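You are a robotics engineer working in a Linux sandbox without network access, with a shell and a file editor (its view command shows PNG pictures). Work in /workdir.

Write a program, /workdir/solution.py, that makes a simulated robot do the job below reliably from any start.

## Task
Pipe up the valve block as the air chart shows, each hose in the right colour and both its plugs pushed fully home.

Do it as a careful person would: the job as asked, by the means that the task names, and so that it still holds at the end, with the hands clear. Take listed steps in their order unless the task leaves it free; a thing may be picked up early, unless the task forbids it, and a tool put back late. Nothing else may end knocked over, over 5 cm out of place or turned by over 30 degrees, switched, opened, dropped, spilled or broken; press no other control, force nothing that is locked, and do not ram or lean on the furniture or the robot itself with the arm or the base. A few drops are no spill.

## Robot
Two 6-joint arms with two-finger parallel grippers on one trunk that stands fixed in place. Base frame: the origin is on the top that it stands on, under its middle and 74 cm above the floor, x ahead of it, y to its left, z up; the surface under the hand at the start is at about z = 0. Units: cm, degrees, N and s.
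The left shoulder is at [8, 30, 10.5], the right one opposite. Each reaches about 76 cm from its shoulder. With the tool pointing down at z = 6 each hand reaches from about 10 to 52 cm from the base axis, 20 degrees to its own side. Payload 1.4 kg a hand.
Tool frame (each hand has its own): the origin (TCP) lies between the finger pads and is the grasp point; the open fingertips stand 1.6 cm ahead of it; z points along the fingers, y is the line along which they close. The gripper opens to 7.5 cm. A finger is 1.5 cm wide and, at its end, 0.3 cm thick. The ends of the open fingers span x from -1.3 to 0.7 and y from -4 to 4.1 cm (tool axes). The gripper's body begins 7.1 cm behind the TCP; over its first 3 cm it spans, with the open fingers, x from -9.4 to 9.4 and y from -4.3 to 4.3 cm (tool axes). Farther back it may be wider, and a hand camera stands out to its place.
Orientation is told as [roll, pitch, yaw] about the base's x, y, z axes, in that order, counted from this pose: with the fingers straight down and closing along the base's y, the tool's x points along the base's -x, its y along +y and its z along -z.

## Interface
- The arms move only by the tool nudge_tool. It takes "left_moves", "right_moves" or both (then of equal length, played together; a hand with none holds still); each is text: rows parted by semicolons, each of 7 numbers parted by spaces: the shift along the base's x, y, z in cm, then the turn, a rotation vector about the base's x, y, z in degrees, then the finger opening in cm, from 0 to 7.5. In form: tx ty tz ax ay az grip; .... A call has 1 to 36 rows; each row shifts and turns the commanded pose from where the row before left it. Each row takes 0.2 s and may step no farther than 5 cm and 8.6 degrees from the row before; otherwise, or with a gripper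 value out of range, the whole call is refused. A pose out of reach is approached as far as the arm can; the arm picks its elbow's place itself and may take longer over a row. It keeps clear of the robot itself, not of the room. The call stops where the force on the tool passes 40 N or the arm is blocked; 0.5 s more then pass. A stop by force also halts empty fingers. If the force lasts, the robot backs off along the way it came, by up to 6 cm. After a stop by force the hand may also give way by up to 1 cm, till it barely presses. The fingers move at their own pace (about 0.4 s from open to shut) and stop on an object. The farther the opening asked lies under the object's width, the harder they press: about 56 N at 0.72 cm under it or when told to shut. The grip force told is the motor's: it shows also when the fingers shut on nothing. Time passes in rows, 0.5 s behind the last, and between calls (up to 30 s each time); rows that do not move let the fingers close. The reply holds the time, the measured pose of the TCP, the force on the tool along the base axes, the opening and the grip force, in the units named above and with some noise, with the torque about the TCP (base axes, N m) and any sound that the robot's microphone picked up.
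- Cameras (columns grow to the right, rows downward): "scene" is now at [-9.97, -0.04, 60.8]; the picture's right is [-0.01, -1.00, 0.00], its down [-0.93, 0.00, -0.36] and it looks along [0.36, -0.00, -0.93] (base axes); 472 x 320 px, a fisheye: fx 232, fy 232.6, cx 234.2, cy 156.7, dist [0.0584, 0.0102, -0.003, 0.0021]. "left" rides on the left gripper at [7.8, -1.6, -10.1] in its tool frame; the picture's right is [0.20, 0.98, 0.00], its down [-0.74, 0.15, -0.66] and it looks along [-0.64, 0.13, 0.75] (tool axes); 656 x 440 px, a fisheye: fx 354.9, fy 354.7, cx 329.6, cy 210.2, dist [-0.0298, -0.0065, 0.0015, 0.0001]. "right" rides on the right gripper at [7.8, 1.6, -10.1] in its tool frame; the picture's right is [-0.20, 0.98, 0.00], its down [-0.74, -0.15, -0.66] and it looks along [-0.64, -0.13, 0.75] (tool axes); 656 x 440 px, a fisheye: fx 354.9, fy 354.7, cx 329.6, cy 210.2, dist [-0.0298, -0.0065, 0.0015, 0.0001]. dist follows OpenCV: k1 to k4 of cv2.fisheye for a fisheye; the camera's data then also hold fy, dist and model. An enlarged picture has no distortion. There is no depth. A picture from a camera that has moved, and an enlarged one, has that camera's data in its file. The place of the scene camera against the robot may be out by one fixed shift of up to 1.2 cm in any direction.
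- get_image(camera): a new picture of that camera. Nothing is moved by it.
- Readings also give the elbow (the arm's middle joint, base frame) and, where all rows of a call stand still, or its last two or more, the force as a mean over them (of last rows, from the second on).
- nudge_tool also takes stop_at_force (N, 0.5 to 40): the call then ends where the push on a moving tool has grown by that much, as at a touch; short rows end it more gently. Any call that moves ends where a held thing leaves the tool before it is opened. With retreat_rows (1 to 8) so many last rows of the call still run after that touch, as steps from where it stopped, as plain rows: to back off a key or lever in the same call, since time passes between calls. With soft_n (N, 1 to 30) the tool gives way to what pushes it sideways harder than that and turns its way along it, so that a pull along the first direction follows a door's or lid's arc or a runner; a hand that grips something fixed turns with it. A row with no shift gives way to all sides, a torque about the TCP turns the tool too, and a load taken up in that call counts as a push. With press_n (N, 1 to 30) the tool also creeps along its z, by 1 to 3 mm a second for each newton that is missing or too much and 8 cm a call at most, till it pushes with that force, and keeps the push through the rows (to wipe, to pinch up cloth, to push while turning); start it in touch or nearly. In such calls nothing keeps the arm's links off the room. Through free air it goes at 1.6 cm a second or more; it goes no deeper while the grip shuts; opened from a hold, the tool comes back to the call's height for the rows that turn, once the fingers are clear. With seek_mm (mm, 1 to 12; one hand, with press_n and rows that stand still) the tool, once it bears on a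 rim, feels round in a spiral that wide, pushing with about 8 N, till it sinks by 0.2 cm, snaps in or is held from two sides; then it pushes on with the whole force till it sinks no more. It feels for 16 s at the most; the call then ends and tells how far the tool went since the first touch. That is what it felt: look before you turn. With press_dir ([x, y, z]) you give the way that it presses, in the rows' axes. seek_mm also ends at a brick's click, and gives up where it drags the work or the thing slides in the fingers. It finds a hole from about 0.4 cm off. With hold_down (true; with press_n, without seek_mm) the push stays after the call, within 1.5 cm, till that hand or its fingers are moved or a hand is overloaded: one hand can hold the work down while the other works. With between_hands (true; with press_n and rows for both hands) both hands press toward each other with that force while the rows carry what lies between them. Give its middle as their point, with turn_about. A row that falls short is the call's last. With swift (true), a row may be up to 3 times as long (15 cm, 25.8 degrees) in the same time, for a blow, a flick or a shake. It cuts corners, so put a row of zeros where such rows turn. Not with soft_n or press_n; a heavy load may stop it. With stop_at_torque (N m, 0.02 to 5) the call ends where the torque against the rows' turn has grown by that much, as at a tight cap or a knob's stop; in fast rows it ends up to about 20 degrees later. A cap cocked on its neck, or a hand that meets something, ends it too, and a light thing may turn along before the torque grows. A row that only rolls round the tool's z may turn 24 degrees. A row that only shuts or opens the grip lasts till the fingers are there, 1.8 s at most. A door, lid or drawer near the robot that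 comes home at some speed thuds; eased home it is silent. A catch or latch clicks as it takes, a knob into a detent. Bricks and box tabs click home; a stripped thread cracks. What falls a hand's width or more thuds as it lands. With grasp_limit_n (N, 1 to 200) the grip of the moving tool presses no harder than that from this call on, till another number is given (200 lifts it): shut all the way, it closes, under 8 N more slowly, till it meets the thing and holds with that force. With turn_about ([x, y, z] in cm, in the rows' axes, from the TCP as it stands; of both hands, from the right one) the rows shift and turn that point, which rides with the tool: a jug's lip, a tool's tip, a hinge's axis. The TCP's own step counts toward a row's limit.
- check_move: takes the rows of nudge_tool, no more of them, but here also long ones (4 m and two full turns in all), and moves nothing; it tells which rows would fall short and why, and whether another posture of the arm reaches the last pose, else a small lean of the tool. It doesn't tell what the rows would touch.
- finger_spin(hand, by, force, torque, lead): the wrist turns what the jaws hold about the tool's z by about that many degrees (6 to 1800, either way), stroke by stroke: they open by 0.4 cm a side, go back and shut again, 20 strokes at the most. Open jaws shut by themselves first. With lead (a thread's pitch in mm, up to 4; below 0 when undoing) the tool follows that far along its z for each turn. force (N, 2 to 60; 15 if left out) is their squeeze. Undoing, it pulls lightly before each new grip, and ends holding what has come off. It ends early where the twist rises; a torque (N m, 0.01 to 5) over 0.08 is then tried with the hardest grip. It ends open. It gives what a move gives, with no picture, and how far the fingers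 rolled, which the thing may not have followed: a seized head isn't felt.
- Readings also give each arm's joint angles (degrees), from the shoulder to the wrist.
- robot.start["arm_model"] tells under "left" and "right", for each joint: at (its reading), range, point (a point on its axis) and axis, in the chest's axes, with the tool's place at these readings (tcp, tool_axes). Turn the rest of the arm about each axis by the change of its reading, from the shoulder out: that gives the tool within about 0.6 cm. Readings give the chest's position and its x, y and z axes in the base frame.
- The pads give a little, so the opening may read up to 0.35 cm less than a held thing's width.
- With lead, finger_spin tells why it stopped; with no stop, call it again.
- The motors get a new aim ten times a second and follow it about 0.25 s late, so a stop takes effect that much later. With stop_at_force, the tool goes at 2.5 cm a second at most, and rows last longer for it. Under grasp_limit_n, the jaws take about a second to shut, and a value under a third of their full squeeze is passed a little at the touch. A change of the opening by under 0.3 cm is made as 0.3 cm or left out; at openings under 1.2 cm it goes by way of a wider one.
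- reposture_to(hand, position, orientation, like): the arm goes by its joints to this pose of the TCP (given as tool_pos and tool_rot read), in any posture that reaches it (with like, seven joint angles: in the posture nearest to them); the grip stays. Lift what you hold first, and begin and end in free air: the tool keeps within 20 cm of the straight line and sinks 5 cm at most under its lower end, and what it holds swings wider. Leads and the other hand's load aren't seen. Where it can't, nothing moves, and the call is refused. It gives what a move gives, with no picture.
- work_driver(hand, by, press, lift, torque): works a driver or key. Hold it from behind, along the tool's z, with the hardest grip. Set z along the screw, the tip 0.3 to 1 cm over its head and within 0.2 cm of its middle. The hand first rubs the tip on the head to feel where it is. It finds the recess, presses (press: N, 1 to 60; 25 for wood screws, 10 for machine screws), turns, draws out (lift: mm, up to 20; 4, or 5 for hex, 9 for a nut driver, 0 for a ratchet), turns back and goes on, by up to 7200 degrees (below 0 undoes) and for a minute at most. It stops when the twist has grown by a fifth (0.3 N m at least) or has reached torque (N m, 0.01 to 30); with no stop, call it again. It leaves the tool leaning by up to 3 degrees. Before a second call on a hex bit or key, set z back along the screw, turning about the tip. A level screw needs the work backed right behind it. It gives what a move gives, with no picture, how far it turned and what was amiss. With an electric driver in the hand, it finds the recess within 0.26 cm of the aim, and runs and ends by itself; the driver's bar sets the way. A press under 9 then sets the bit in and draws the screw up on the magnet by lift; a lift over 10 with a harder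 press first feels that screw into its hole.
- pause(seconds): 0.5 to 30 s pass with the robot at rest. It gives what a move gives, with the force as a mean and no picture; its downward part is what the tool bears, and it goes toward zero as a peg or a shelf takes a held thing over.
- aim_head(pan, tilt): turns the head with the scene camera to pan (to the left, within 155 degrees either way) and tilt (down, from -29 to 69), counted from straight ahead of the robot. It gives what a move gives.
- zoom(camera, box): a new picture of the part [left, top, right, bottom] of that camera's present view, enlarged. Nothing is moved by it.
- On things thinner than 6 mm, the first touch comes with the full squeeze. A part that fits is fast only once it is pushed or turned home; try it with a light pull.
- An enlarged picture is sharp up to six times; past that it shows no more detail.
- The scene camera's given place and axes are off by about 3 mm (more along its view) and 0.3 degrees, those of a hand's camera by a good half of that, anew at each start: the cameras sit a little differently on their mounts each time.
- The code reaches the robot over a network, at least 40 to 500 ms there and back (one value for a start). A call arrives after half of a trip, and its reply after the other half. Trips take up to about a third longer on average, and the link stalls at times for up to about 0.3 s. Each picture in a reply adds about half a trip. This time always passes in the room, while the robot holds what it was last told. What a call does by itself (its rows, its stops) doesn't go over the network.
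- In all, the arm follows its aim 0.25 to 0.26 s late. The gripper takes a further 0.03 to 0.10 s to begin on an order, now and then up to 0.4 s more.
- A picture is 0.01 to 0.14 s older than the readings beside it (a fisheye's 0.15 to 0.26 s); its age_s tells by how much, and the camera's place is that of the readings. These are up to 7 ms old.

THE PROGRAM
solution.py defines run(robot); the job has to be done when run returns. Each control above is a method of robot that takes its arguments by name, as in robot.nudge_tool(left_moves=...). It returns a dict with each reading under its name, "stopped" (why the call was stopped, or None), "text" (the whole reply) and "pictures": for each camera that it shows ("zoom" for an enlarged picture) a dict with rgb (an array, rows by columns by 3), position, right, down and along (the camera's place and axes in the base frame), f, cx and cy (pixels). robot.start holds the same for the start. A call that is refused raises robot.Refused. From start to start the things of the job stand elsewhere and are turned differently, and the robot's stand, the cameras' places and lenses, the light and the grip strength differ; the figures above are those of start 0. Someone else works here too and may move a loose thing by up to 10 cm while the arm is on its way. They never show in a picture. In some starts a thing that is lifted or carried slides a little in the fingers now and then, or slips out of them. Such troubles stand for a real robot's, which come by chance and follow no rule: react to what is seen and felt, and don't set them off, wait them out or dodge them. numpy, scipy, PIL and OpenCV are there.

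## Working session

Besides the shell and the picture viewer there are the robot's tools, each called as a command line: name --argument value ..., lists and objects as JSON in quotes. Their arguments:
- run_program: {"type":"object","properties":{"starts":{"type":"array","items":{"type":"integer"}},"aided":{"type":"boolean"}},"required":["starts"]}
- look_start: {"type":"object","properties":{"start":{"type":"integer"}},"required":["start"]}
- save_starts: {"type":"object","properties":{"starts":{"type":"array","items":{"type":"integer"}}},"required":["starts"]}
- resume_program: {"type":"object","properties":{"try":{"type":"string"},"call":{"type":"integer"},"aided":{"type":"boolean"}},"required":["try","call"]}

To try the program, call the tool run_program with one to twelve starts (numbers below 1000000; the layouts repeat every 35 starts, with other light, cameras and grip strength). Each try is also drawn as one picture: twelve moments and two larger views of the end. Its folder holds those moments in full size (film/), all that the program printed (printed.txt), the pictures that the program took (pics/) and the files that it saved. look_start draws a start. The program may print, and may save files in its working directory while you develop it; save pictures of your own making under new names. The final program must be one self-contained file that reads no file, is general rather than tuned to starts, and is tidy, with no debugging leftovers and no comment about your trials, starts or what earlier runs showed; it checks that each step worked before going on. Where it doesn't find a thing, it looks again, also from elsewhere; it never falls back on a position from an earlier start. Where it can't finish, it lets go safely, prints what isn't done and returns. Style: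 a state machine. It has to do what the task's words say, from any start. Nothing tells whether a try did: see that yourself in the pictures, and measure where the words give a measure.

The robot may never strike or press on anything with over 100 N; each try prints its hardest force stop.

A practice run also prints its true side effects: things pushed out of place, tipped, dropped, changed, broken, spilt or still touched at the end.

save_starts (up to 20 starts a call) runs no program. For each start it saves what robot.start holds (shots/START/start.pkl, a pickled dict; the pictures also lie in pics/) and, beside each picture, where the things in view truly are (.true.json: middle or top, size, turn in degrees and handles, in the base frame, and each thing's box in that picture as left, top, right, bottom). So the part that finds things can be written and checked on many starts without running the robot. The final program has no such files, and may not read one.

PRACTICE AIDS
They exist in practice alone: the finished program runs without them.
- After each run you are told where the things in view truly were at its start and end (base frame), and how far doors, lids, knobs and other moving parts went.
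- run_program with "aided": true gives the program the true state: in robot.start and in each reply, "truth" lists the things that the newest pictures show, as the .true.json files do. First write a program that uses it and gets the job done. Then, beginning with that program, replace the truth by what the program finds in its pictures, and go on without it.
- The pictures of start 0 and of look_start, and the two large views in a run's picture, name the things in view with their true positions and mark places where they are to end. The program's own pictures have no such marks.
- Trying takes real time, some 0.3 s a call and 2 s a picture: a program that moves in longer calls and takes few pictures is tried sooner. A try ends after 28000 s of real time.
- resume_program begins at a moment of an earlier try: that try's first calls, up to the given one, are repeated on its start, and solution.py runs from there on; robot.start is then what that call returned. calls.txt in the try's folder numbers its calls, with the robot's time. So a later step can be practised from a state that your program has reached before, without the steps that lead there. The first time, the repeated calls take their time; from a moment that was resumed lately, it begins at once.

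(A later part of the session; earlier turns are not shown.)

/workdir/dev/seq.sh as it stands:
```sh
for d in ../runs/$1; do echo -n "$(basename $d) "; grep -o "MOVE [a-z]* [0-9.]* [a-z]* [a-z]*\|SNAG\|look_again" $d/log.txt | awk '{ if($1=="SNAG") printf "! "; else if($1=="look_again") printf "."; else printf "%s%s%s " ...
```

run_program --starts '[324,359,394,315,319,321,325,326,329,330,331,334]' --aided true

```text
start 324: the program ran to its end; ended at 1119 s after 651 calls; force stops 0; side effects: none; picture: runs/031_start324/film.png
truly, at the start (base frame, cm): blue air hose middle [33.5, 22.2, 0.4]; blue hose plug middle [32.6, 41.2, 0.6], turned -177.0 degrees; blue hose plug middle [34.8, 3.2, 0.7], turned 4.0 degrees; blue air hose middle [20.7, 30.9, 0.3]; blue hose plug middle [25.7, 49.2, 0.7], turned -19.0 degrees; blue hose plug middle [16.8, 12.3, 0.7], turned 165.0 degrees; orange air hose middle [32.0, -20.9, 0.4]; orange hose plug middle [30.5, -1.9, 1.2], turned 173.0 degrees; orange hose plug middle [34.6, -39.7, 0.6], turned 7.0 degrees; orange air hose middle [28.5, -10.4, 0.5]; orange hose plug middle [33.2, 7.9, 0.9], turned -26.0 degrees; orange hose plug middle [26.9, -29.3, 0.6], turned 178.0 degrees; white air hose middle [28.1, 10.5, 0.3]; white hose plug middle [23.3, 34.6, 0.7], turned 10.0 degrees; white hose plug middle [33.2, -13.5, 0.7], turned 10.0 degrees; blue stock tote middle [32.0, -55.0, 3.8], turned -90.0 degrees
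truly, at the end (base frame, cm): blue air hose middle [26.9, 18.4, 3.1]; blue hose plug middle [36.8, 23.0, 4.5], turned 90.0 degrees; blue hose plug middle [36.8, 13.0, 4.5], turned -91.0 degrees; blue air hose middle [28.1, 19.5, 2.9]; blue hose plug middle [36.8, 30.0, 4.5], turned -89.0 degrees; blue hose plug middle [36.8, 9.0, 4.5], turned -91.0 degrees; orange air hose middle [26.9, -8.6, 2.5]; orange hose plug middle [36.8, -3.0, 4.5], turned -90.0 degrees; orange hose plug middle [36.8, -13.0, 4.5], turned 91.0 degrees; orange air hose middle [27.7, -8.5, 3.1]; orange hose plug middle [36.8, 1.0, 4.5], turned -90.0 degrees; orange hose plug middle [36.8, -18.0, 4.5], turned -90.0 degrees; white air hose middle [27.1, -11.6, 3.6]; white hose plug middle [36.8, 5.0, 4.5], turned -90.0 degrees; white hose plug middle [36.8, -28.5, 4.5], turned -89.0 degrees
All hoses are fitted.

start 359: the program ran to its end; ended at 1241 s after 673 calls; force stops 0; side effects: none; picture: runs/031_start359/film.png
truly, at the start (base frame, cm): blue air hose middle [33.5, 22.2, 0.4]; blue hose plug middle [32.6, 41.2, 0.6], turned -177.0 degrees; blue hose plug middle [34.8, 3.2, 0.7], turned 4.0 degrees; blue air hose middle [20.7, 30.9, 0.3]; blue hose plug middle [25.7, 49.2, 0.7], turned -19.0 degrees; blue hose plug middle [16.8, 12.3, 0.7], turned 165.0 degrees; orange air hose middle [32.0, -20.9, 0.4]; orange hose plug middle [30.5, -1.9, 1.2], turned 173.0 degrees; orange hose plug middle [34.6, -39.7, 0.6], turned 7.0 degrees; orange air hose middle [28.5, -10.4, 0.5]; orange hose plug middle [33.2, 7.9, 0.9], turned -26.0 degrees; orange hose plug middle [26.9, -29.3, 0.6], turned 178.0 degrees; white air hose middle [28.1, 10.5, 0.3]; white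 hose plug middle [23.3, 34.6, 0.7], turned 10.0 degrees; white hose plug middle [33.2, -13.5, 0.7], turned 10.0 degrees; blue stock tote middle [32.0, -55.0, 3.8], turned -90.0 degrees
truly, at the end (base frame, cm): blue air hose middle [27.0, 18.4, 2.6]; blue hose plug middle [36.8, 23.0, 4.5], turned 89.0 degrees; blue hose plug middle [36.8, 13.0, 4.5], turned 93.0 degrees; blue air hose middle [28.0, 19.4, 3.4]; blue hose plug middle [36.8, 30.0, 4.5], turned -89.0 degrees; blue hose plug middle [36.8, 9.0, 4.5], turned -91.0 degrees; orange air hose middle [26.8, -8.1, 3.1]; orange hose plug middle [36.8, -13.0, 4.5], turned 91.0 degrees; orange air hose middle [27.7, -8.5, 3.0]; orange hose plug middle [36.8, -18.0, 4.5], turned -91.0 degrees; white air hose middle [28.2, -12.7, 2.3]; white hose plug middle [36.9, -28.5, 4.5], turned -90.0 degrees
All hoses are fitted.

start 394: the program ran to its end; ended at 1261 s after 734 calls; force stops 0; side effects: none; picture: runs/031_start394/film.png
truly, at the start (base frame, cm): blue air hose middle [33.5, 22.2, 0.4]; blue hose plug middle [32.6, 41.2, 0.6], turned -177.0 degrees; blue hose plug middle [34.8, 3.2, 0.7], turned 4.0 degrees; blue air hose middle [20.7, 30.9, 0.3]; blue hose plug middle [25.7, 49.2, 0.7], turned -19.0 degrees; blue hose plug middle [16.8, 12.3, 0.7], turned 165.0 degrees; orange air hose middle [32.0, -20.9, 0.4]; orange hose plug middle [30.5, -1.9, 1.2], turned 173.0 degrees; orange hose plug middle [34.6, -39.7, 0.6], turned 7.0 degrees; orange air hose middle [28.5, -10.4, 0.5]; orange hose plug middle [33.2, 7.9, 0.9], turned -26.0 degrees; orange hose plug middle [26.9, -29.3, 0.6], turned 178.0 degrees; white air hose middle [28.1, 10.5, 0.3]; white hose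 plug middle [23.3, 34.6, 0.7], turned 10.0 degrees; white hose plug middle [33.2, -13.5, 0.7], turned 10.0 degrees; blue stock tote middle [32.0, -55.0, 3.8], turned -90.0 degrees
truly, at the end (base frame, cm): blue air hose middle [27.0, 18.6, 2.8]; blue hose plug middle [36.8, 23.0, 4.5], turned 89.0 degrees; blue hose plug middle [36.8, 13.0, 4.5], turned -92.0 degrees; blue air hose middle [27.9, 19.4, 3.8]; blue hose plug middle [36.8, 30.0, 4.5], turned -89.0 degrees; blue hose plug middle [36.8, 9.0, 4.5], turned -91.0 degrees; orange air hose middle [27.0, -8.5, 2.7]; orange hose plug middle [36.8, -13.0, 4.5], turned 91.0 degrees; orange air hose middle [27.8, -8.5, 2.6]; orange hose plug middle [36.8, -18.0, 4.5], turned -90.0 degrees; white air hose middle [27.8, -12.5, 3.3]; white hose plug middle [36.8, -28.5, 4.5], turned -91.0 degrees
All hoses are fitted.

start 315: the program ran to its end; ended at 783 s after 493 calls; force stops 0; side effects: none; picture: runs/031_start315/film.png
truly, at the start (base frame, cm): blue air hose middle [31.1, 28.4, 0.3]; blue hose plug middle [31.7, 47.4, 0.7], turned 177.0 degrees; blue hose plug middle [30.4, 9.3, 0.7], turned -2.0 degrees; blue air hose middle [17.5, 23.7, 0.3]; blue hose plug middle [23.6, 41.8, 0.7], turned 160.0 degrees; blue hose plug middle [11.3, 5.7, 0.7], turned -18.0 degrees; orange air hose middle [27.7, -7.7, 0.4]; orange hose plug middle [24.5, 11.0, 1.1], turned -179.0 degrees; orange hose plug middle [32.1, -26.3, 0.6], turned 13.0 degrees; orange air hose middle [19.4, -8.3, 0.4]; orange hose plug middle [15.9, 10.4, 0.6], turned -173.0 degrees; orange hose plug middle [24.5, -26.7, 0.6], turned 15.0 degrees; white air hose middle [23.0, 4.7, 0.5]; white hose plug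 middle [27.7, 28.8, 0.7], turned 169.0 degrees; white hose plug middle [15.2, -18.3, 0.7], turned -61.0 degrees; blue stock tote middle [32.0, -55.0, 3.8], turned -90.0 degrees
truly, at the end (base frame, cm): blue air hose middle [26.9, 17.0, 2.8]; blue hose plug middle [36.8, 23.0, 4.5], turned -90.0 degrees; blue hose plug middle [36.8, 13.0, 4.5], turned 93.0 degrees; blue air hose middle [28.0, 19.4, 3.5]; blue hose plug middle [36.8, 30.0, 4.5], turned -90.0 degrees; blue hose plug middle [36.8, 9.0, 4.5], turned 95.0 degrees; orange air hose middle [26.8, -8.0, 3.1]; orange hose plug middle [36.8, -13.0, 4.5], turned 91.0 degrees; orange air hose middle [27.8, -8.7, 2.7]; orange hose plug middle [36.8, -18.0, 4.5], turned -91.0 degrees; white air hose middle [27.5, -11.3, 2.6]; white hose plug middle [36.8, 5.0, 4.5], turned 90.0 degrees; white hose plug middle [36.9, -28.5, 4.5], turned -90.0 degrees
All hoses are fitted.

start 319: the program ran to its end; ended at 1061 s after 580 calls; force stops 0; side effects: none; picture: runs/031_start319/film.png
truly, at the start (base frame, cm): blue air hose middle [33.2, 27.7, 0.3]; blue hose plug middle [33.9, 46.8, 0.7], turned 177.0 degrees; blue hose plug middle [32.5, 8.7, 0.7], turned -1.0 degrees; blue air hose middle [25.4, 26.6, 0.3]; blue hose plug middle [23.0, 45.5, 0.7], turned -174.0 degrees; blue hose plug middle [27.8, 7.7, 0.7], turned 8.0 degrees; orange air hose middle [31.3, -22.6, 0.3]; orange hose plug middle [31.3, -3.5, 0.7], turned 179.0 degrees; orange hose plug middle [31.3, -41.6, 0.7], turned 1.0 degrees; orange air hose middle [20.9, -14.8, 0.4]; orange hose plug middle [16.0, 3.6, 0.7], turned 13.0 degrees; orange hose plug middle [25.3, -33.3, 0.6], turned -167.0 degrees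; white air hose middle [16.0, 5.3, 0.5]; white hose plug middle [14.5, 29.2, 0.6], turned 9.0 degrees; white hose plug middle [8.2, -16.7, 0.6], turned 141.0 degrees; blue stock tote middle [32.0, 60.0, 3.8], turned -90.0 degrees
truly, at the end (base frame, cm): blue air hose middle [27.0, 14.2, 2.8]; blue hose plug middle [36.8, 18.0, 4.5], turned -89.0 degrees; blue hose plug middle [36.8, 8.0, 4.5], turned -90.0 degrees; blue air hose middle [27.9, 14.5, 3.6]; blue hose plug middle [36.8, 25.0, 4.5], turned -90.0 degrees; blue hose plug middle [36.8, 4.0, 4.5], turned -91.0 degrees; orange air hose middle [26.9, -12.9, 3.0]; orange hose plug middle [36.8, -8.0, 4.5], turned 89.0 degrees; orange hose plug middle [36.8, -18.0, 4.5], turned 91.0 degrees; orange air hose middle [27.8, -13.8, 2.7]; orange hose plug middle [36.8, -4.0, 4.5], turned -89.0 degrees; orange hose plug middle [36.8, -23.0, 4.5], turned -91.0 degrees; white air hose middle [27.4, -16.4, 2.6]; white hose plug middle [36.8, 0.0, 4.5], turned -89.0 degrees; white hose plug middle [36.8, -33.5, 4.5], turned -90.0 degrees
All hoses are fitted.

start 321: the program ran to its end; ended at 1284 s after 753 calls; force stops 0; side effects: none; picture: runs/031_start321/film.png
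truly, at the start (base frame, cm): blue air hose middle [33.0, 21.5, 0.3]; blue hose plug middle [34.3, 40.5, 0.7], turned 1.0 degrees; blue hose plug middle [31.2, 2.6, 0.7], turned 156.0 degrees; blue air hose middle [31.4, 28.5, 0.6]; blue hose plug middle [28.7, 47.4, 0.6], turned -175.0 degrees; blue hose plug middle [35.7, 10.0, 0.7], turned 10.0 degrees; orange air hose middle [21.7, -11.9, 0.3]; orange hose plug middle [22.0, 7.1, 0.7], turned 178.0 degrees; orange hose plug middle [21.4, -30.9, 0.7], turned 0.0 degrees; orange air hose middle [30.1, -24.9, 0.3]; orange hose plug middle [32.7, -6.0, 0.7], turned 171.0 degrees; orange hose plug middle [27.7, -43.8, 0.7], turned -7.0 degrees; white air hose middle [18.1, -6.2, 0.3]; white hose plug middle [19.7, 18.2, 0.7], turned -3.0 degrees; white hose plug middle [16.7, -30.8, 0.7], turned -3.0 degrees; blue stock tote middle [32.0, 60.0, 3.8], turned -90.0 degrees
truly, at the end (base frame, cm): blue air hose middle [28.0, 14.5, 3.3]; blue hose plug middle [36.8, 25.0, 4.5], turned -90.0 degrees; blue hose plug middle [36.8, 4.0, 4.5], turned -90.0 degrees; blue air hose middle [26.9, 12.8, 2.4]; blue hose plug middle [36.8, 18.0, 4.5], turned 88.0 degrees; blue hose plug middle [36.8, 8.0, 4.5], turned 91.0 degrees; orange air hose middle [27.6, -13.4, 3.3]; orange hose plug middle [36.8, -4.0, 4.5], turned 79.0 degrees; orange hose plug middle [36.8, -23.0, 4.5], turned -90.0 degrees; orange air hose middle [26.9, -13.0, 2.7]; orange hose plug middle [36.8, -8.0, 4.5], turned -89.0 degrees; orange hose plug middle [36.8, -18.0, 4.5], turned -93.0 degrees; white air hose middle [27.5, -16.7, 2.2]; white hose plug middle [36.8, 0.0, 4.5], turned 89.0 degrees; white hose plug middle [36.8, -33.5, 4.5], turned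 -89.0 degrees
All hoses are fitted.

start 325: the program ran to its end; ended at 918 s after 540 calls; force stops 0; side effects: none; picture: runs/031_start325/film.png
truly, at the start (base frame, cm): blue air hose middle [32.2, 39.0, 0.3]; blue hose plug middle [31.5, 58.0, 0.7], turned -179.0 degrees; blue hose plug middle [33.0, 20.0, 0.7], turned 3.0 degrees; blue air hose middle [21.0, 35.7, 0.3]; blue hose plug middle [18.4, 54.5, 0.7], turned -173.0 degrees; blue hose plug middle [23.8, 16.8, 0.7], turned 9.0 degrees; orange air hose middle [30.4, -16.6, 0.3]; orange hose plug middle [31.8, 2.4, 0.7], turned 174.0 degrees; orange hose plug middle [29.0, -35.6, 0.7], turned -4.0 degrees; orange air hose middle [25.6, -13.7, 0.3]; orange hose plug middle [27.7, 5.3, 0.7], turned 173.0 degrees; orange hose plug middle [23.6, -32.6, 0.7], turned -6.0 degrees; white air hose middle [18.0, 9.1, 0.3]; white hose plug middle [17.7, 33.6, 0.7], turned 1.0 degrees; white hose plug middle [18.4, -15.5, 0.7], turned 1.0 degrees; blue stock tote middle [32.0, -50.0, 3.8], turned -90.0 degrees
truly, at the end (base frame, cm): blue air hose middle [27.0, 23.1, 2.4]; blue hose plug middle [36.8, 28.0, 4.5], turned 86.0 degrees; blue hose plug middle [36.8, 18.0, 4.5], turned 91.0 degrees; blue air hose middle [28.0, 24.5, 3.2]; blue hose plug middle [36.8, 35.0, 4.5], turned 77.0 degrees; blue hose plug middle [36.8, 14.0, 4.5], turned -89.0 degrees; orange air hose middle [26.9, -2.8, 2.8]; orange hose plug middle [36.8, 2.0, 4.5], turned 89.0 degrees; orange hose plug middle [36.8, -8.0, 4.5], turned 91.0 degrees; orange air hose middle [27.8, -3.3, 2.7]; orange hose plug middle [36.8, 6.0, 4.5], turned 76.0 degrees; orange hose plug middle [36.8, -13.0, 4.5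], turned -90.0 degrees; white air hose middle [27.2, -6.7, 3.4]; white hose plug middle [36.8, -23.5, 4.5], turned -90.0 degrees
All hoses are fitted.

start 326: the program ran to its end; ended at 952 s after 576 calls; force stops 0; side effects: none; picture: runs/031_start326/film.png
truly, at the start (base frame, cm): blue air hose middle [30.9, 27.6, 0.3]; blue hose plug middle [32.9, 46.6, 0.7], turned 173.0 degrees; blue hose plug middle [28.9, 8.7, 0.7], turned -5.0 degrees; blue air hose middle [14.1, 16.8, 0.3]; blue hose plug middle [11.2, -2.0, 0.7], turned -11.0 degrees; orange air hose middle [31.7, -18.9, 0.3]; orange hose plug middle [31.2, 0.1, 0.7], turned -180.0 degrees; orange hose plug middle [32.2, -37.9, 0.7], turned 2.0 degrees; orange air hose middle [16.2, -12.7, 0.5]; orange hose plug middle [22.1, 5.2, 0.7], turned 156.0 degrees; orange hose plug middle [14.9, -31.5, 0.6], turned 3.0 degrees; white air hose middle [18.1, -11.5, 0.3]; white hose plug middle [16.2, 12.9, 0.7], turned 5.0 degrees; white hose plug middle [20.1, -36.0, 0.7], turned 5.0 degrees; blue stock tote middle [32.0, 60.0, 3.8], turned -90.0 degrees; blue stock tote middle [62.0, 60.0, 3.8], turned -90.0 degrees
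truly, at the end (base frame, cm): blue air hose middle [26.9, 13.1, 2.7]; blue hose plug middle [36.8, 18.0, 4.5], turned -90.0 degrees; blue hose plug middle [36.8, 8.0, 4.5], turned -93.0 degrees; blue air hose middle [28.0, 14.4, 3.4]; blue hose plug middle [36.8, 25.0, 4.5], turned -90.0 degrees; blue hose plug middle [36.8, 4.0, 4.5], turned -98.0 degrees; orange air hose middle [27.7, -13.5, 3.0]; orange hose plug middle [36.8, -23.0, 4.5], turned 97.0 degrees; orange air hose middle [26.9, -12.8, 3.0]; orange hose plug middle [36.8, -18.0, 4.5], turned 91.0 degrees; white air hose middle [27.6, -16.8, 2.2]; white hose plug middle [36.8, 0.0, 4.5], turned 90.0 degrees; white hose plug middle [36.8, -33.5, 4.5], turned 90.0 degrees
All hoses are fitted.

start 329: the program ran to its end; ended at 945 s after 573 calls; force stops 0; side effects: none; picture: runs/031_start329/film.png
truly, at the start (base frame, cm): blue air hose middle [19.2, 22.2, 1.1]; blue hose plug middle [23.3, 40.8, 0.6], turned 168.0 degrees; blue hose plug middle [15.2, 3.6, 0.7], turned -12.0 degrees; blue air hose middle [20.2, 29.0, 0.5]; blue hose plug middle [14.2, 47.1, 0.6], turned -161.0 degrees; blue hose plug middle [27.4, 11.4, 0.7], turned 18.0 degrees; orange air hose middle [21.9, -7.6, 0.4]; orange hose plug middle [16.2, 10.5, 0.6], turned 22.0 degrees; orange hose plug middle [24.6, -26.4, 0.6], turned -176.0 degrees; orange air hose middle [29.0, -16.2, 0.3]; orange hose plug middle [28.5, 2.9, 0.7], turned 172.0 degrees; orange hose plug middle [29.4, -35.2, 0.7], turned 1.0 degrees; white air hose middle [24.3, 14.3, 0.4]; white hose plug middle [27.4, 38.6, 0.7], turned -7.0 degrees; white hose plug middle [21.2, -10.1, 0.7], turned -131.0 degrees; blue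 stock tote middle [32.0, -50.0, 3.8], turned -90.0 degrees
truly, at the end (base frame, cm): blue air hose middle [27.0, 22.8, 3.3]; blue hose plug middle [36.8, 28.0, 4.5], turned 90.0 degrees; blue hose plug middle [36.8, 18.0, 4.5], turned 90.0 degrees; blue air hose middle [28.0, 24.5, 3.2]; blue hose plug middle [36.8, 35.0, 4.5], turned 90.0 degrees; blue hose plug middle [36.8, 14.0, 4.5], turned 91.0 degrees; orange air hose middle [27.8, -3.5, 2.7]; orange hose plug middle [36.8, 6.0, 4.5], turned -89.0 degrees; orange hose plug middle [36.8, -13.0, 4.5], turned -92.0 degrees; orange air hose middle [26.8, -2.8, 3.0]; orange hose plug middle [36.8, 2.0, 4.5], turned 73.0 degrees; orange hose plug middle [36.8, -8.0, 4.5], turned -91.0 degrees; white air hose middle [27.4, -6.4, 3.0]; white hose plug middle [36.8, 10.0, 4.5], turned -96.0 degrees; white hose plug middle [36.8, -23.5, 4.5], turned 90.0 degrees
All hoses are fitted.

start 330: the program ran to its end; ended at 873 s after 533 calls; force stops 0; side effects: none; picture: runs/031_start330/film.png
truly, at the start (base frame, cm): blue air hose middle [32.6, 19.5, 0.3]; blue hose plug middle [31.1, 38.5, 0.7], turned -177.0 degrees; blue hose plug middle [34.1, 0.5, 0.7], turned 5.0 degrees; blue air hose middle [17.8, 13.5, 0.3]; blue hose plug middle [23.2, 31.7, 0.7], turned 163.0 degrees; blue hose plug middle [12.5, -4.8, 0.7], turned -16.0 degrees; orange air hose middle [18.3, -12.5, 0.5]; orange hose plug middle [17.3, 6.5, 0.6], turned 1.0 degrees; orange hose plug middle [19.4, -31.6, 0.7], turned -169.0 degrees; orange air hose middle [21.0, -20.4, 0.3]; orange hose plug middle [25.6, -2.0, 0.7], turned 162.0 degrees; orange hose plug middle [16.4, -38.9, 0.7], turned -13.0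 degrees; white air hose middle [27.6, 5.3, 0.3]; white hose plug middle [27.4, 29.8, 0.7], turned 1.0 degrees; white hose plug middle [27.8, -19.3, 0.7], turned 1.0 degrees; blue stock tote middle [32.0, 60.0, 3.8], turned -90.0 degrees
truly, at the end (base frame, cm): blue air hose middle [26.8, 13.1, 3.1]; blue hose plug middle [36.8, 18.0, 4.5], turned -90.0 degrees; blue hose plug middle [36.8, 8.0, 4.5], turned -90.0 degrees; blue air hose middle [28.1, 14.4, 3.0]; blue hose plug middle [36.8, 25.0, 4.5], turned -90.0 degrees; blue hose plug middle [36.8, 4.0, 4.5], turned 91.0 degrees; orange air hose middle [27.7, -13.5, 3.1]; orange hose plug middle [36.9, -23.0, 4.5], turned -90.0 degrees; orange air hose middle [26.8, -13.1, 3.3]; orange hose plug middle [36.8, -8.0, 4.5], turned -90.0 degrees; orange hose plug middle [36.8, -18.0, 4.5], turned -90.0 degrees; white air hose middle [27.7, -16.0, 2.3]; white hose plug middle [36.8, 0.0, 4.5], turned -87.0 degrees; white hose plug middle [36.8, -33.5, 4.5], turned -90.0 degrees
All hoses are fitted.

start 331: the program ran to its end; ended at 1167 s after 643 calls; force stops 0; side effects: none; picture: runs/031_start331/film.png
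truly, at the start (base frame, cm): blue air hose middle [33.7, 23.3, 0.3]; blue hose plug middle [33.1, 42.3, 0.7], turned -179.0 degrees; blue hose plug middle [34.4, 4.3, 0.7], turned 3.0 degrees; blue air hose middle [21.3, 25.3, 0.3]; blue hose plug middle [26.0, 6.8, 0.7], turned 15.0 degrees; orange air hose middle [31.8, -23.1, 0.3]; orange hose plug middle [31.5, -4.0, 0.7], turned 180.0 degrees; orange hose plug middle [32.1, -42.1, 0.7], turned 1.0 degrees; orange air hose middle [16.9, -17.4, 0.3]; orange hose plug middle [15.4, 1.6, 0.7], turned -177.0 degrees; orange hose plug middle [18.4, -36.4, 0.7], turned 5.0 degrees; white air hose middle [19.8, 5.5, 0.3]; white hose plug middle [17.8, 29.9, 0.7], turned 5.0 degrees; white hose plug middle [21.9, -19.0, 0.7], turned 5.0 degrees; blue stock tote middle [32.0, 60.0, 3.8], turned -90.0 degrees; blue stock tote middle [62.0, 60.0, 3.8], turned -90.0 degrees
truly, at the end (base frame, cm): blue air hose middle [27.1, 13.7, 2.6]; blue hose plug middle [36.8, 18.0, 4.5], turned 89.0 degrees; blue hose plug middle [36.8, 8.0, 4.5], turned -90.0 degrees; blue air hose middle [27.9, 14.6, 3.5]; blue hose plug middle [36.8, 25.0, 4.5], turned -90.0 degrees; orange air hose middle [27.8, -13.5, 2.7]; orange hose plug middle [36.8, -23.0, 4.5], turned 92.0 degrees; orange air hose middle [26.8, -12.8, 3.1]; orange hose plug middle [36.8, -18.0, 4.5], turned -90.0 degrees; white air hose middle [27.4, -16.6, 3.1]; white hose plug middle [36.8, 0.0, 4.5], turned 90.0 degrees; white hose plug middle [36.9, -33.5, 4.5], turned 89.0 degrees
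All hoses are fitted.

start 334: the program ran to its end; ended at 922 s after 555 calls; force stops 0; side effects: none; picture: runs/031_start334/film.png
truly, at the start (base frame, cm): blue air hose middle [18.4, 13.9, 0.3]; blue hose plug middle [21.9, 32.7, 0.7], turned 169.0 degrees; blue hose plug middle [15.1, -4.8, 0.7], turned -10.0 degrees; blue air hose middle [28.9, 22.0, 0.3]; blue hose plug middle [34.8, 40.2, 0.7], turned 161.0 degrees; blue hose plug middle [23.0, 3.9, 0.7], turned -18.0 degrees; orange air hose middle [26.2, -20.0, 0.3]; orange hose plug middle [30.4, -1.4, 0.7], turned 168.0 degrees; orange hose plug middle [22.1, -38.6, 0.7], turned -12.0 degrees; orange air hose middle [19.3, -21.9, 0.4]; orange hose plug middle [28.1, -5.0, 0.6], turned 151.0 degrees; white air hose middle [20.8, -3.8, 0.5]; white hose plug middle [21.8, 20.7, 0.7], turned 172.0 degrees; white hose plug middle [23.2, -28.0, 0.8], turned -148.0 degrees; blue stock tote middle [32.0, 60.0, 3.8], turned -90.0 degrees; blue stock tote middle [62.0, 60.0, 3.8], turned -90.0 degrees
truly, at the end (base frame, cm): blue air hose middle [28.1, 14.4, 3.0]; blue air hose middle [26.8, 13.0, 3.0]; orange air hose middle [27.0, -12.8, 2.5]; orange hose plug middle [36.8, -18.0, 4.5], turned -90.0 degrees; orange air hose middle [27.7, -13.4, 3.2]; orange hose plug middle [36.8, -23.0, 4.5], turned -91.0 degrees; white air hose middle [27.2, -16.6, 3.3]; white hose plug middle [36.8, -33.5, 4.5], turned -91.0 degrees
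All hoses are fitted.
```

```bash
cd /workdir/dev; bash seq.sh '031_*' | cut -c1-700; grep -h -E "SNAG|BUG" /workdir/runs/031_*/log.txt | cut -d']' -f2- | cut -c1-80 | sort | uniq -c; python p1.py '031*' | head -60
```

```text
031_start315 Fro Fro Flb Flb Fro Fro Flw Srw Frw Flb Flb 
031_start319 Fro ! Fro Sro Fro Fro Fro Frw Srw Frw Flb Slb Slb Flb Flb Flb 
031_start321 Fro Sro Fro Fro Sro Fro Frw Slw Frw Flb Slb Flb Slb Slb ! Plb Slb ! Plb Slb Flb Slb Flb 
031_start324 Flb Slb Slb Flb Fro Sro Fro Fro Slo Fro Srw Flb Slb Flb Flw Frw 
031_start325 Flb Flb Flb Slb Flb Fro Fro Slo Fro Flo Srw Frw Frw 
031_start326 Flb Flb Fro Fro Fro Slo Fro Frw Frw Flb Srb Flb 
031_start329 Fro Sro Flo Flb Flb Fro Fro Flb Slb Slb Flb Flw Srw Frw 
031_start330 Flb Flb Flb Flb Flw Srw Frw Fro Sro Fro Fro Fro 
031_start331 Fro Fro Fro Sro Slo Slo Fro Frw ! Flb Slb Slb Slb Flb Flb Flb Slw Frw Frw 
031_start334 Flb Flb Flb Slb Flb Slo Fro Fro Fro Slo Fro Srw Frw Frw 
031_start359 Flb Slb Slb Flb Fro Sro Fro Fro Fro Srw Flb Flb Srw Frw Srw Srw Srw Frw 
031_start394 Flb Slb Slb Flb Fro Sro Fro Fro Fro Srw Flb Slb Slb Flb Srw Frw Srw Frw 
      1  SNAG stopped in row 3 (right hand): the force on the tool changed by as much as
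      1  SNAG the fingers do not hold a plug's body 
      2  SNAG the fingers have missed the hose 
('left', 0) 12 of 12 snap at [14. 14. 16. 18.] felt-cmd [-0.1  3.6  5.8] Fz [-2.   2.3  5.4] feltmax 18.87
('left', 1) 12 of 14 snap at [14. 15. 16. 18.] felt-cmd [3.3 4.3 5.4] Fz [2.3 3.7 6.4] feltmax 19.12
('left', 2) 12 of 13 snap at [14.  17.  19.8 20. ] felt-cmd [0.8 3.1 4.6] Fz [1.1 3.2 4.1] feltmax 19.75
('left', 3) 12 of 14 snap at [14. 16. 18. 20.] felt-cmd [1.8 3.2 5.3] Fz [0.7 3.2 4.7] feltmax 19.49
('left', 4) 4 of 5 snap at [16.  17.  19.4 20. ] felt-cmd [1.2 2.  4.2] Fz [2.  3.9 5.1] feltmax 19.18
('left', 7) 1 of 1 snap at [18. 18. 18. 18.] felt-cmd [4.4 4.4 4.4] Fz [-1.4 -1.4 -1.4] feltmax 20.35
('left', 8) 1 of 1 snap at [18. 18. 18. 18.] felt-cmd [-0.4 -0.4 -0.4] Fz [3.9 3.9 3.9] feltmax 15.61
('right', 4) 8 of 8 snap at [16. 18. 20. 20.] felt-cmd [-0.3  1.1  2.3] Fz [-1.2  0.2  1.8] feltmax 19.12
('right', 5) 12 of 12 snap at [16.  18.  19.8 20. ] felt-cmd [1.  2.2 3.6] Fz [-0.   1.3  2.9] feltmax 20.01
('right', 6) 12 of 12 snap at [16.  18.  19.8 20. ] felt-cmd [1.1 2.  3.2] Fz [1.4 2.5 3.7] feltmax 19.19
('right', 7) 11 of 11 snap at [14. 14. 18. 18.] felt-cmd [1.3 3.  5.7] Fz [-1.9  2.7  3.2] feltmax 18.78
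('right', 8) 11 of 14 snap at [14. 14. 16. 18.] felt-cmd [2.6 3.9 5.2] Fz [1.3 2.9 5.5] feltmax 19.18
('right', 9) 12 of 12 snap at [14. 14. 16. 16.] felt-cmd [-0.3  3.7  7. ] Fz [-0.9  3.9  5.5] feltmax 19.19
031_start321 left 1 0, 0 (array([ 0.14, -0.03, -0.2 ]), -0.24, 0.2) -0.04 lean 37.48 (11.5, 0.66, array([-12.98,   2.  ,   0.47]), False)
031_start321 left 2 0.0, 0.0 (array([ 0.06, -0.03, -0.07]), -0.09, 0.7) 1.61 lean 37.53 (20.0, 0.75, array([-29.68,  -0.5 ,   4.02]), False)
031_start321 left 1 0.0, 0.0 (array([ 0.06, -0.03, -0.07]), -0.09, 0.7) 1.57 lean 37.0 (18.0, 0.61, array([-31.96,   2.02,   7.22]), False)
031_start324 left 4 0, 0 (array([-0.  ,  0.1 ,  0.05]), 0.03, -1.3) -0.11 lean 35.73 (11.5, 0.7, array([-11.74,   2.67,   0.9 ]), False)
031_start326 right 8 0, 0 (array([-0.04,  0.12, -0.13]), -0.04, 0.3) -0.11 lean 37.65 (11.5, 0.51, array([-10.3 ,   0.18,   1.62]), False)
031_start326 left 3 0, 0 (array([ 0.31,  0.06, -0.06]), -0.28, -0.8) -0.16 lean 36.35 (11.5, 0.68, array([-12.65,   3.8 ,   1.47]), False)
031_start394 right 8 15, 0 (array([0.18, 0.02, 0.09]), -0.09, 0.2) -0.12 lean 37.07 (11.5, 0.62, array([-15.41,  -1.62,   0.69]), False)
031_start394 right 8 15, 0 (array([0.18, 0.02, 0.09]), -0.09, 0.3) -0.12 lean 38.01 (11.5, 0.31, array([-13.33,  -0.86,   1.92]), False)
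031_start394 left 3 0, 0 (array([ 0.29, -0.33, -0.07]), -0.27, -0.2) -0.07 lean 36.77 (11.5, 0.64, array([-12.31,   0.48,   2.38]), False)

(0, 9) 0 23 fail 0 snap at [14. 14. 16.] felt [13.5 16.5 18.5] Fz [-0.8  3.4  5.5] held [ 0.12 -0.01  0.02]
(0, 9) 1 1 fail 0 snap at [14. 14. 14.] felt [10.8 10.8 10.8] Fz [-2.4 -2.4 -2.4] held [ 0.51 -0.07  0.29]
(1, 8) 0 19 fail 0 snap at [14. 14. 18.] felt [14.8 16.7 18.6] Fz [1.6 3.6 6. ] held [0.19 0.   0.  ]
(1, 8) 1 5 fail 0 snap at [14. 16. 16.] felt [16.3 17.3 18.8] Fz [3.1 3.6 4.2] held [ 0.29 -0.07  0.19]
(2, 3, 4, 5, 6, 7) 0 57 fail 0 snap at [14. 18. 20.] felt [15.6 17.8 19.2] Fz [0.  2.8 4.2] held [ 0.2  -0.01  0.02]
(2, 3, 4, 5, 6, 7) 1 15 fail 0 snap at [14. 18. 20.] felt [14.3 17.2 19.1] Fz [0.1 1.3 3.2] held [0.33 0.06 0.22]
031_start359 left 0, 14 [ 0.51 -0.07  0.29] True 1.48 14.0 [-10.8    0.68  -2.36] 39.13
031_start394 left 0, 0 [ 0.05 -0.31  0.03] True 1.53 18.0 [-17.59   0.94   0.68] 39.03
```

```bash
cd /workdir; ls; ls dev dev/src; cat dev/build.sh; wc -l dev/src/* solution.py
```

```text
__pycache__
dev
pics
runs
shots
solution.py
start0
dev:
a1.py
a2.py
a3.py
a4.py
base.py
build.sh
cam.py
clean.py
cross.pkl
depths.py
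drift.py
e1.py
e2.py
e3.py
e4.py
e5.py
e6.py
e7.py
e8.py
e9.py
grips.py
h1.py
h2.py
h3.py
h4.py
h5.py
h6.py
h7.py
h8.py
held.pkl
held2.pkl
heldrows.pkl
heldrows2.pkl
heldset.py
heldset2.py
heldtest.py
heldtest2.py
k1.py
k10.py
k2.py
k3.py
k4.py
k5.py
k6.py
k7.py
k8.py
k9.py
lib.py
m1.py
m2.py
m3.py
maps.py
mkshim.py
mont.py
o1.py
o2.py
o3.py
o4.py
o5.py
o6.pkl
o6.py
o7.pkl
o7.py
o8.py
offrows.pkl
offs.py
offs2.pkl
p1.py
probe15.py
rec.py
replay.py
s1.py
s10.py
s11.py
s12.py
s13.py
s14.py
s2.py
s3.py
s4.py
s5.py
s6.py
s7.py
s8.py
s9.py
seq.sh
shiftrows.npy
shim.py
src
src_014
src_016
src_018
src_019
src_020
src_021
src_022
src_023
src_024
src_025
src_026
src_029
src_031
sumlog.py
t1.py
t10.py
t11.py
t12.py
t13.py
t14.py
t15.py
t16.py
t17.py
t18.py
t19.py
t2.py
t20.py
t21.py
t22.py
t23.py
t24.py
t25.py
t26.py
t27.py
t28.py
t29.py
t3.py
t4.py
t5.py
t6.py
t7.py
t8.py
t9.py
t_ik.py
tidy.py
tied.pkl
u1.py
u2.py
v.py
w1.py
w2.py
w3.py
w4.py
w5.py
w6.py

dev/src:
p0_head.py
p1_geom.py
p2_jig.py
p3_plug.py
p4_table.py
p5_plan.py
p6_rig.py
p7_job.py
#!/bin/bash
# build.sh dev | clean
cd /workdir
if [ "$1" = clean ]; then cat dev/src/p*.py | grep -v '# DEV$' | cat -s > /tmp/s.py; python dev/tidy.py /tmp/s.py > solution.py
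else cat dev/src/p*.py dev/rec.py "${@:2}" > solution.py; fi
python -m py_compile solution.py && wc -l solution.py
    50 dev/src/p0_head.py
   257 dev/src/p1_geom.py
   234 dev/src/p2_jig.py
   178 dev/src/p3_plug.py
   294 dev/src/p4_table.py
   422 dev/src/p5_plan.py
   148 dev/src/p6_rig.py
   440 dev/src/p7_job.py
  2074 solution.py
  4097 total
```

```bash
cd /workdir/dev; cat src/p6*
```

```text
# ---------------------------------------------------------------- the robot

HARDEST_PUSH = 30.0


class Snag(Exception):
    """A step did not work out; the job backs off and plans again."""


class Rig:
    """The robot's controls in terms of poses."""

    def __init__(self, robot):
        self.robot = robot
        self.take(robot.start)
        self.grip = {side: 7.5 for side in SIDES}
        self.lens = {name: Picture(data) for name, data in robot.start["pictures"].items()}
        self.mount = {side: self.pose[side].inverse() @ self.lens[side].pose for side in SIDES}
        self.head_aim, self.head_shift = None, np.zeros(3)

    def take(self, reading):
        self.reading = reading
        self.pose = {side: Pose(np.array(reading[side + "_tool_pos"], float), Rotation.from_euler(
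            "xyz", reading[side + "_tool_rot"], degrees=True).as_matrix() @ TOOL_DOWN) for side in SIDES}

    def width(self, side):
        return self.reading[side + "_grip_width"]

    def outline(self):
        """Balls that fill the lower parts of both arms."""
        balls = []
        for side, base in ARM_BASE.items():
            shoulder = base + SHOULDER[1] * UP
            balls += [(middle, 3.6) for middle in np.linspace(base, shoulder, 6)]
            balls += [(middle, 2.9) for middle in np.linspace(shoulder, self.reading[side + "_elbow"], 14)]
        return balls

    def aim_head(self, pan, tilt):
        if self.head_aim == (pan, tilt):
            return
        self.head_aim = (pan, tilt)
        self.robot.aim_head(pan=pan, tilt=tilt)
        self.take(self.robot.pause(seconds=0.5))
        self.lens["scene"] = Picture(self.robot.get_image(camera="scene")["pictures"]["scene"])

    def hand_picture(self, side, around=None):
        """A picture from a hand camera, enlarged on points in the tool's frame if given."""
        if around is None:
            picture = self.lens[side] = Picture(self.robot.get_image(camera=side)["pictures"][side])
        else:
            picture = self.zoom(side, self.lens[side].pixels(around, self.mount[side]))
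        self.pose[side] = picture.pose @ self.mount[side].inverse()
        return picture

    def head_picture(self, around):
        picture = self.zoom("scene", self.lens["scene"].pixels(around - self.head_shift))
        picture.pose = picture.pose.shifted(self.head_shift)
        return picture

    def zoom(self, camera, pixels):
        lens = self.lens[camera]
        pixels = pixels.reshape(-1, 2)
        low = np.clip(pixels.min(axis=0), 0, lens.size - 20)
        high = np.clip(pixels.max(axis=0), low + 16, lens.size - 1)
        reply = self.robot.zoom(camera=camera, box=[int(v) for v in (*low, *high)])
        return Picture(reply["pictures"]["zoom"], lens.gains)

    @staticmethod
    def steps(last, path, stride):
        """Rows of shift and turn that lead from a pose through a list of others."""
        rows = []
        for pose in path:
            shift, turn = pose.pos - last.pos, spin_of(pose.rot @ last.rot.T)
            count = int(np.ceil(max(np.linalg.norm(shift) / stride, np.linalg.norm(turn) / 8.0, 0.5)))
            rows += [np.concatenate([shift, turn]) / count] * count
            last = pose
        return rows

    def play(self, rows, **options):
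        """Plays rows for one or both hands; returns why the robot stopped, if it did."""
        length = max(len(r) for r in rows.values())
        for first in range(0, length, 36):
            for side, moves in rows.items():
                moves = (moves + [np.zeros(6)] * length)[first:min(first + 36, length)]
                options[side + "_moves"] = "; ".join(
                    " ".join(f"{v:.3f}" for v in (*move, self.grip[side])) for move in moves)
            self.take(self.robot.nudge_tool(**options))
            if self.reading["stopped"] or "out of reach" in self.reading["text"]:
                return self.reading["stopped"] or "a pose is out of reach"
        return None

    def follow(self, paths, stride=4.0, rest=1, **options):
        """Leads hands through lists of poses; raises Snag if the move is cut short."""
        rows = {side: self.steps(self.pose[side], path, stride) + [np.zeros(6)] * rest for side, path in paths.items()}
        stopped = self.play(rows, **options)
        if stopped:
            raise Snag(stopped)
        for side, path in paths.items():
            error = path[-1].inverse() @ self.pose[side]
            if np.linalg.norm(error.pos) > 2.5 or np.linalg.norm(spin_of(error.rot)) > 8.0:
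                raise Snag("the hand did not arrive")

    def feel(self, side, path, stride):
        """Leads a hand slowly through a list of poses until it touches something."""
        self.play({side: self.steps(self.pose[side], path, stride)}, stop_at_force=5)

    def set_grip(self, side, opening, squeeze=200):
        self.grip[side] = opening
        self.play({side: [np.zeros(6)] * 2}, grasp_limit_n=squeeze)


class Thrust:
    """A straight push or pull on the held plug that allows for the give of the joints,
    and eases off side loads, which would jam the plug in its bore."""

    def __init__(self, rig, side, tip, direction):
        self.rig, self.side, self.tip, self.direction = rig, side, tip, direction
        self.start = self.aim = rig.pose[side]
        self.force, self.easing = 0.0, np.zeros(3)
        self.snapped = False

    def travel(self):
        return (self.rig.pose[self.side].place(self.tip) - self.start.place(self.tip)) @ self.direction

    def bear(self, force, lead):
        """Asks for `force`, a little ahead of where the tip is; False if it must not be raised further."""
        rig, side = self.rig, self.side
        pose = self.start.shifted((self.travel() + lead) * self.direction)
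        aim = strained(side, pose, pose.place(self.tip), force * self.direction + self.easing)
        stopped = rig.play({side: rig.steps(self.aim, [aim], 0.6) + [np.zeros(6)] * 2})
        self.snapped |= "snap" in rig.reading["text"]
        note("   bear", force, "travel", self.travel(), "easing", self.easing)  # DEV
        reaction = np.array(rig.reading[side + "_contact_force"])
        felt = -reaction @ self.direction
        aside = reaction + felt * self.direction
        self.easing += 0.6 * aside * ramp(np.linalg.norm(aside), 3.0, 6.0)
        lost = stopped or (force > 13.0 and felt < 4.0)
        self.aim, self.force = (rig.pose[side], 0.0) if lost else (aim, force)
        return not lost and felt < HARDEST_PUSH

    def rise(self, *forces):
        """Bears with each force in turn, until a snap is heard."""
        return all(self.bear(force, 0.1) for force in forces if not self.snapped)

    def relax(self):
        if self.force:
            self.bear(0.0, -0.015 * self.force)
```

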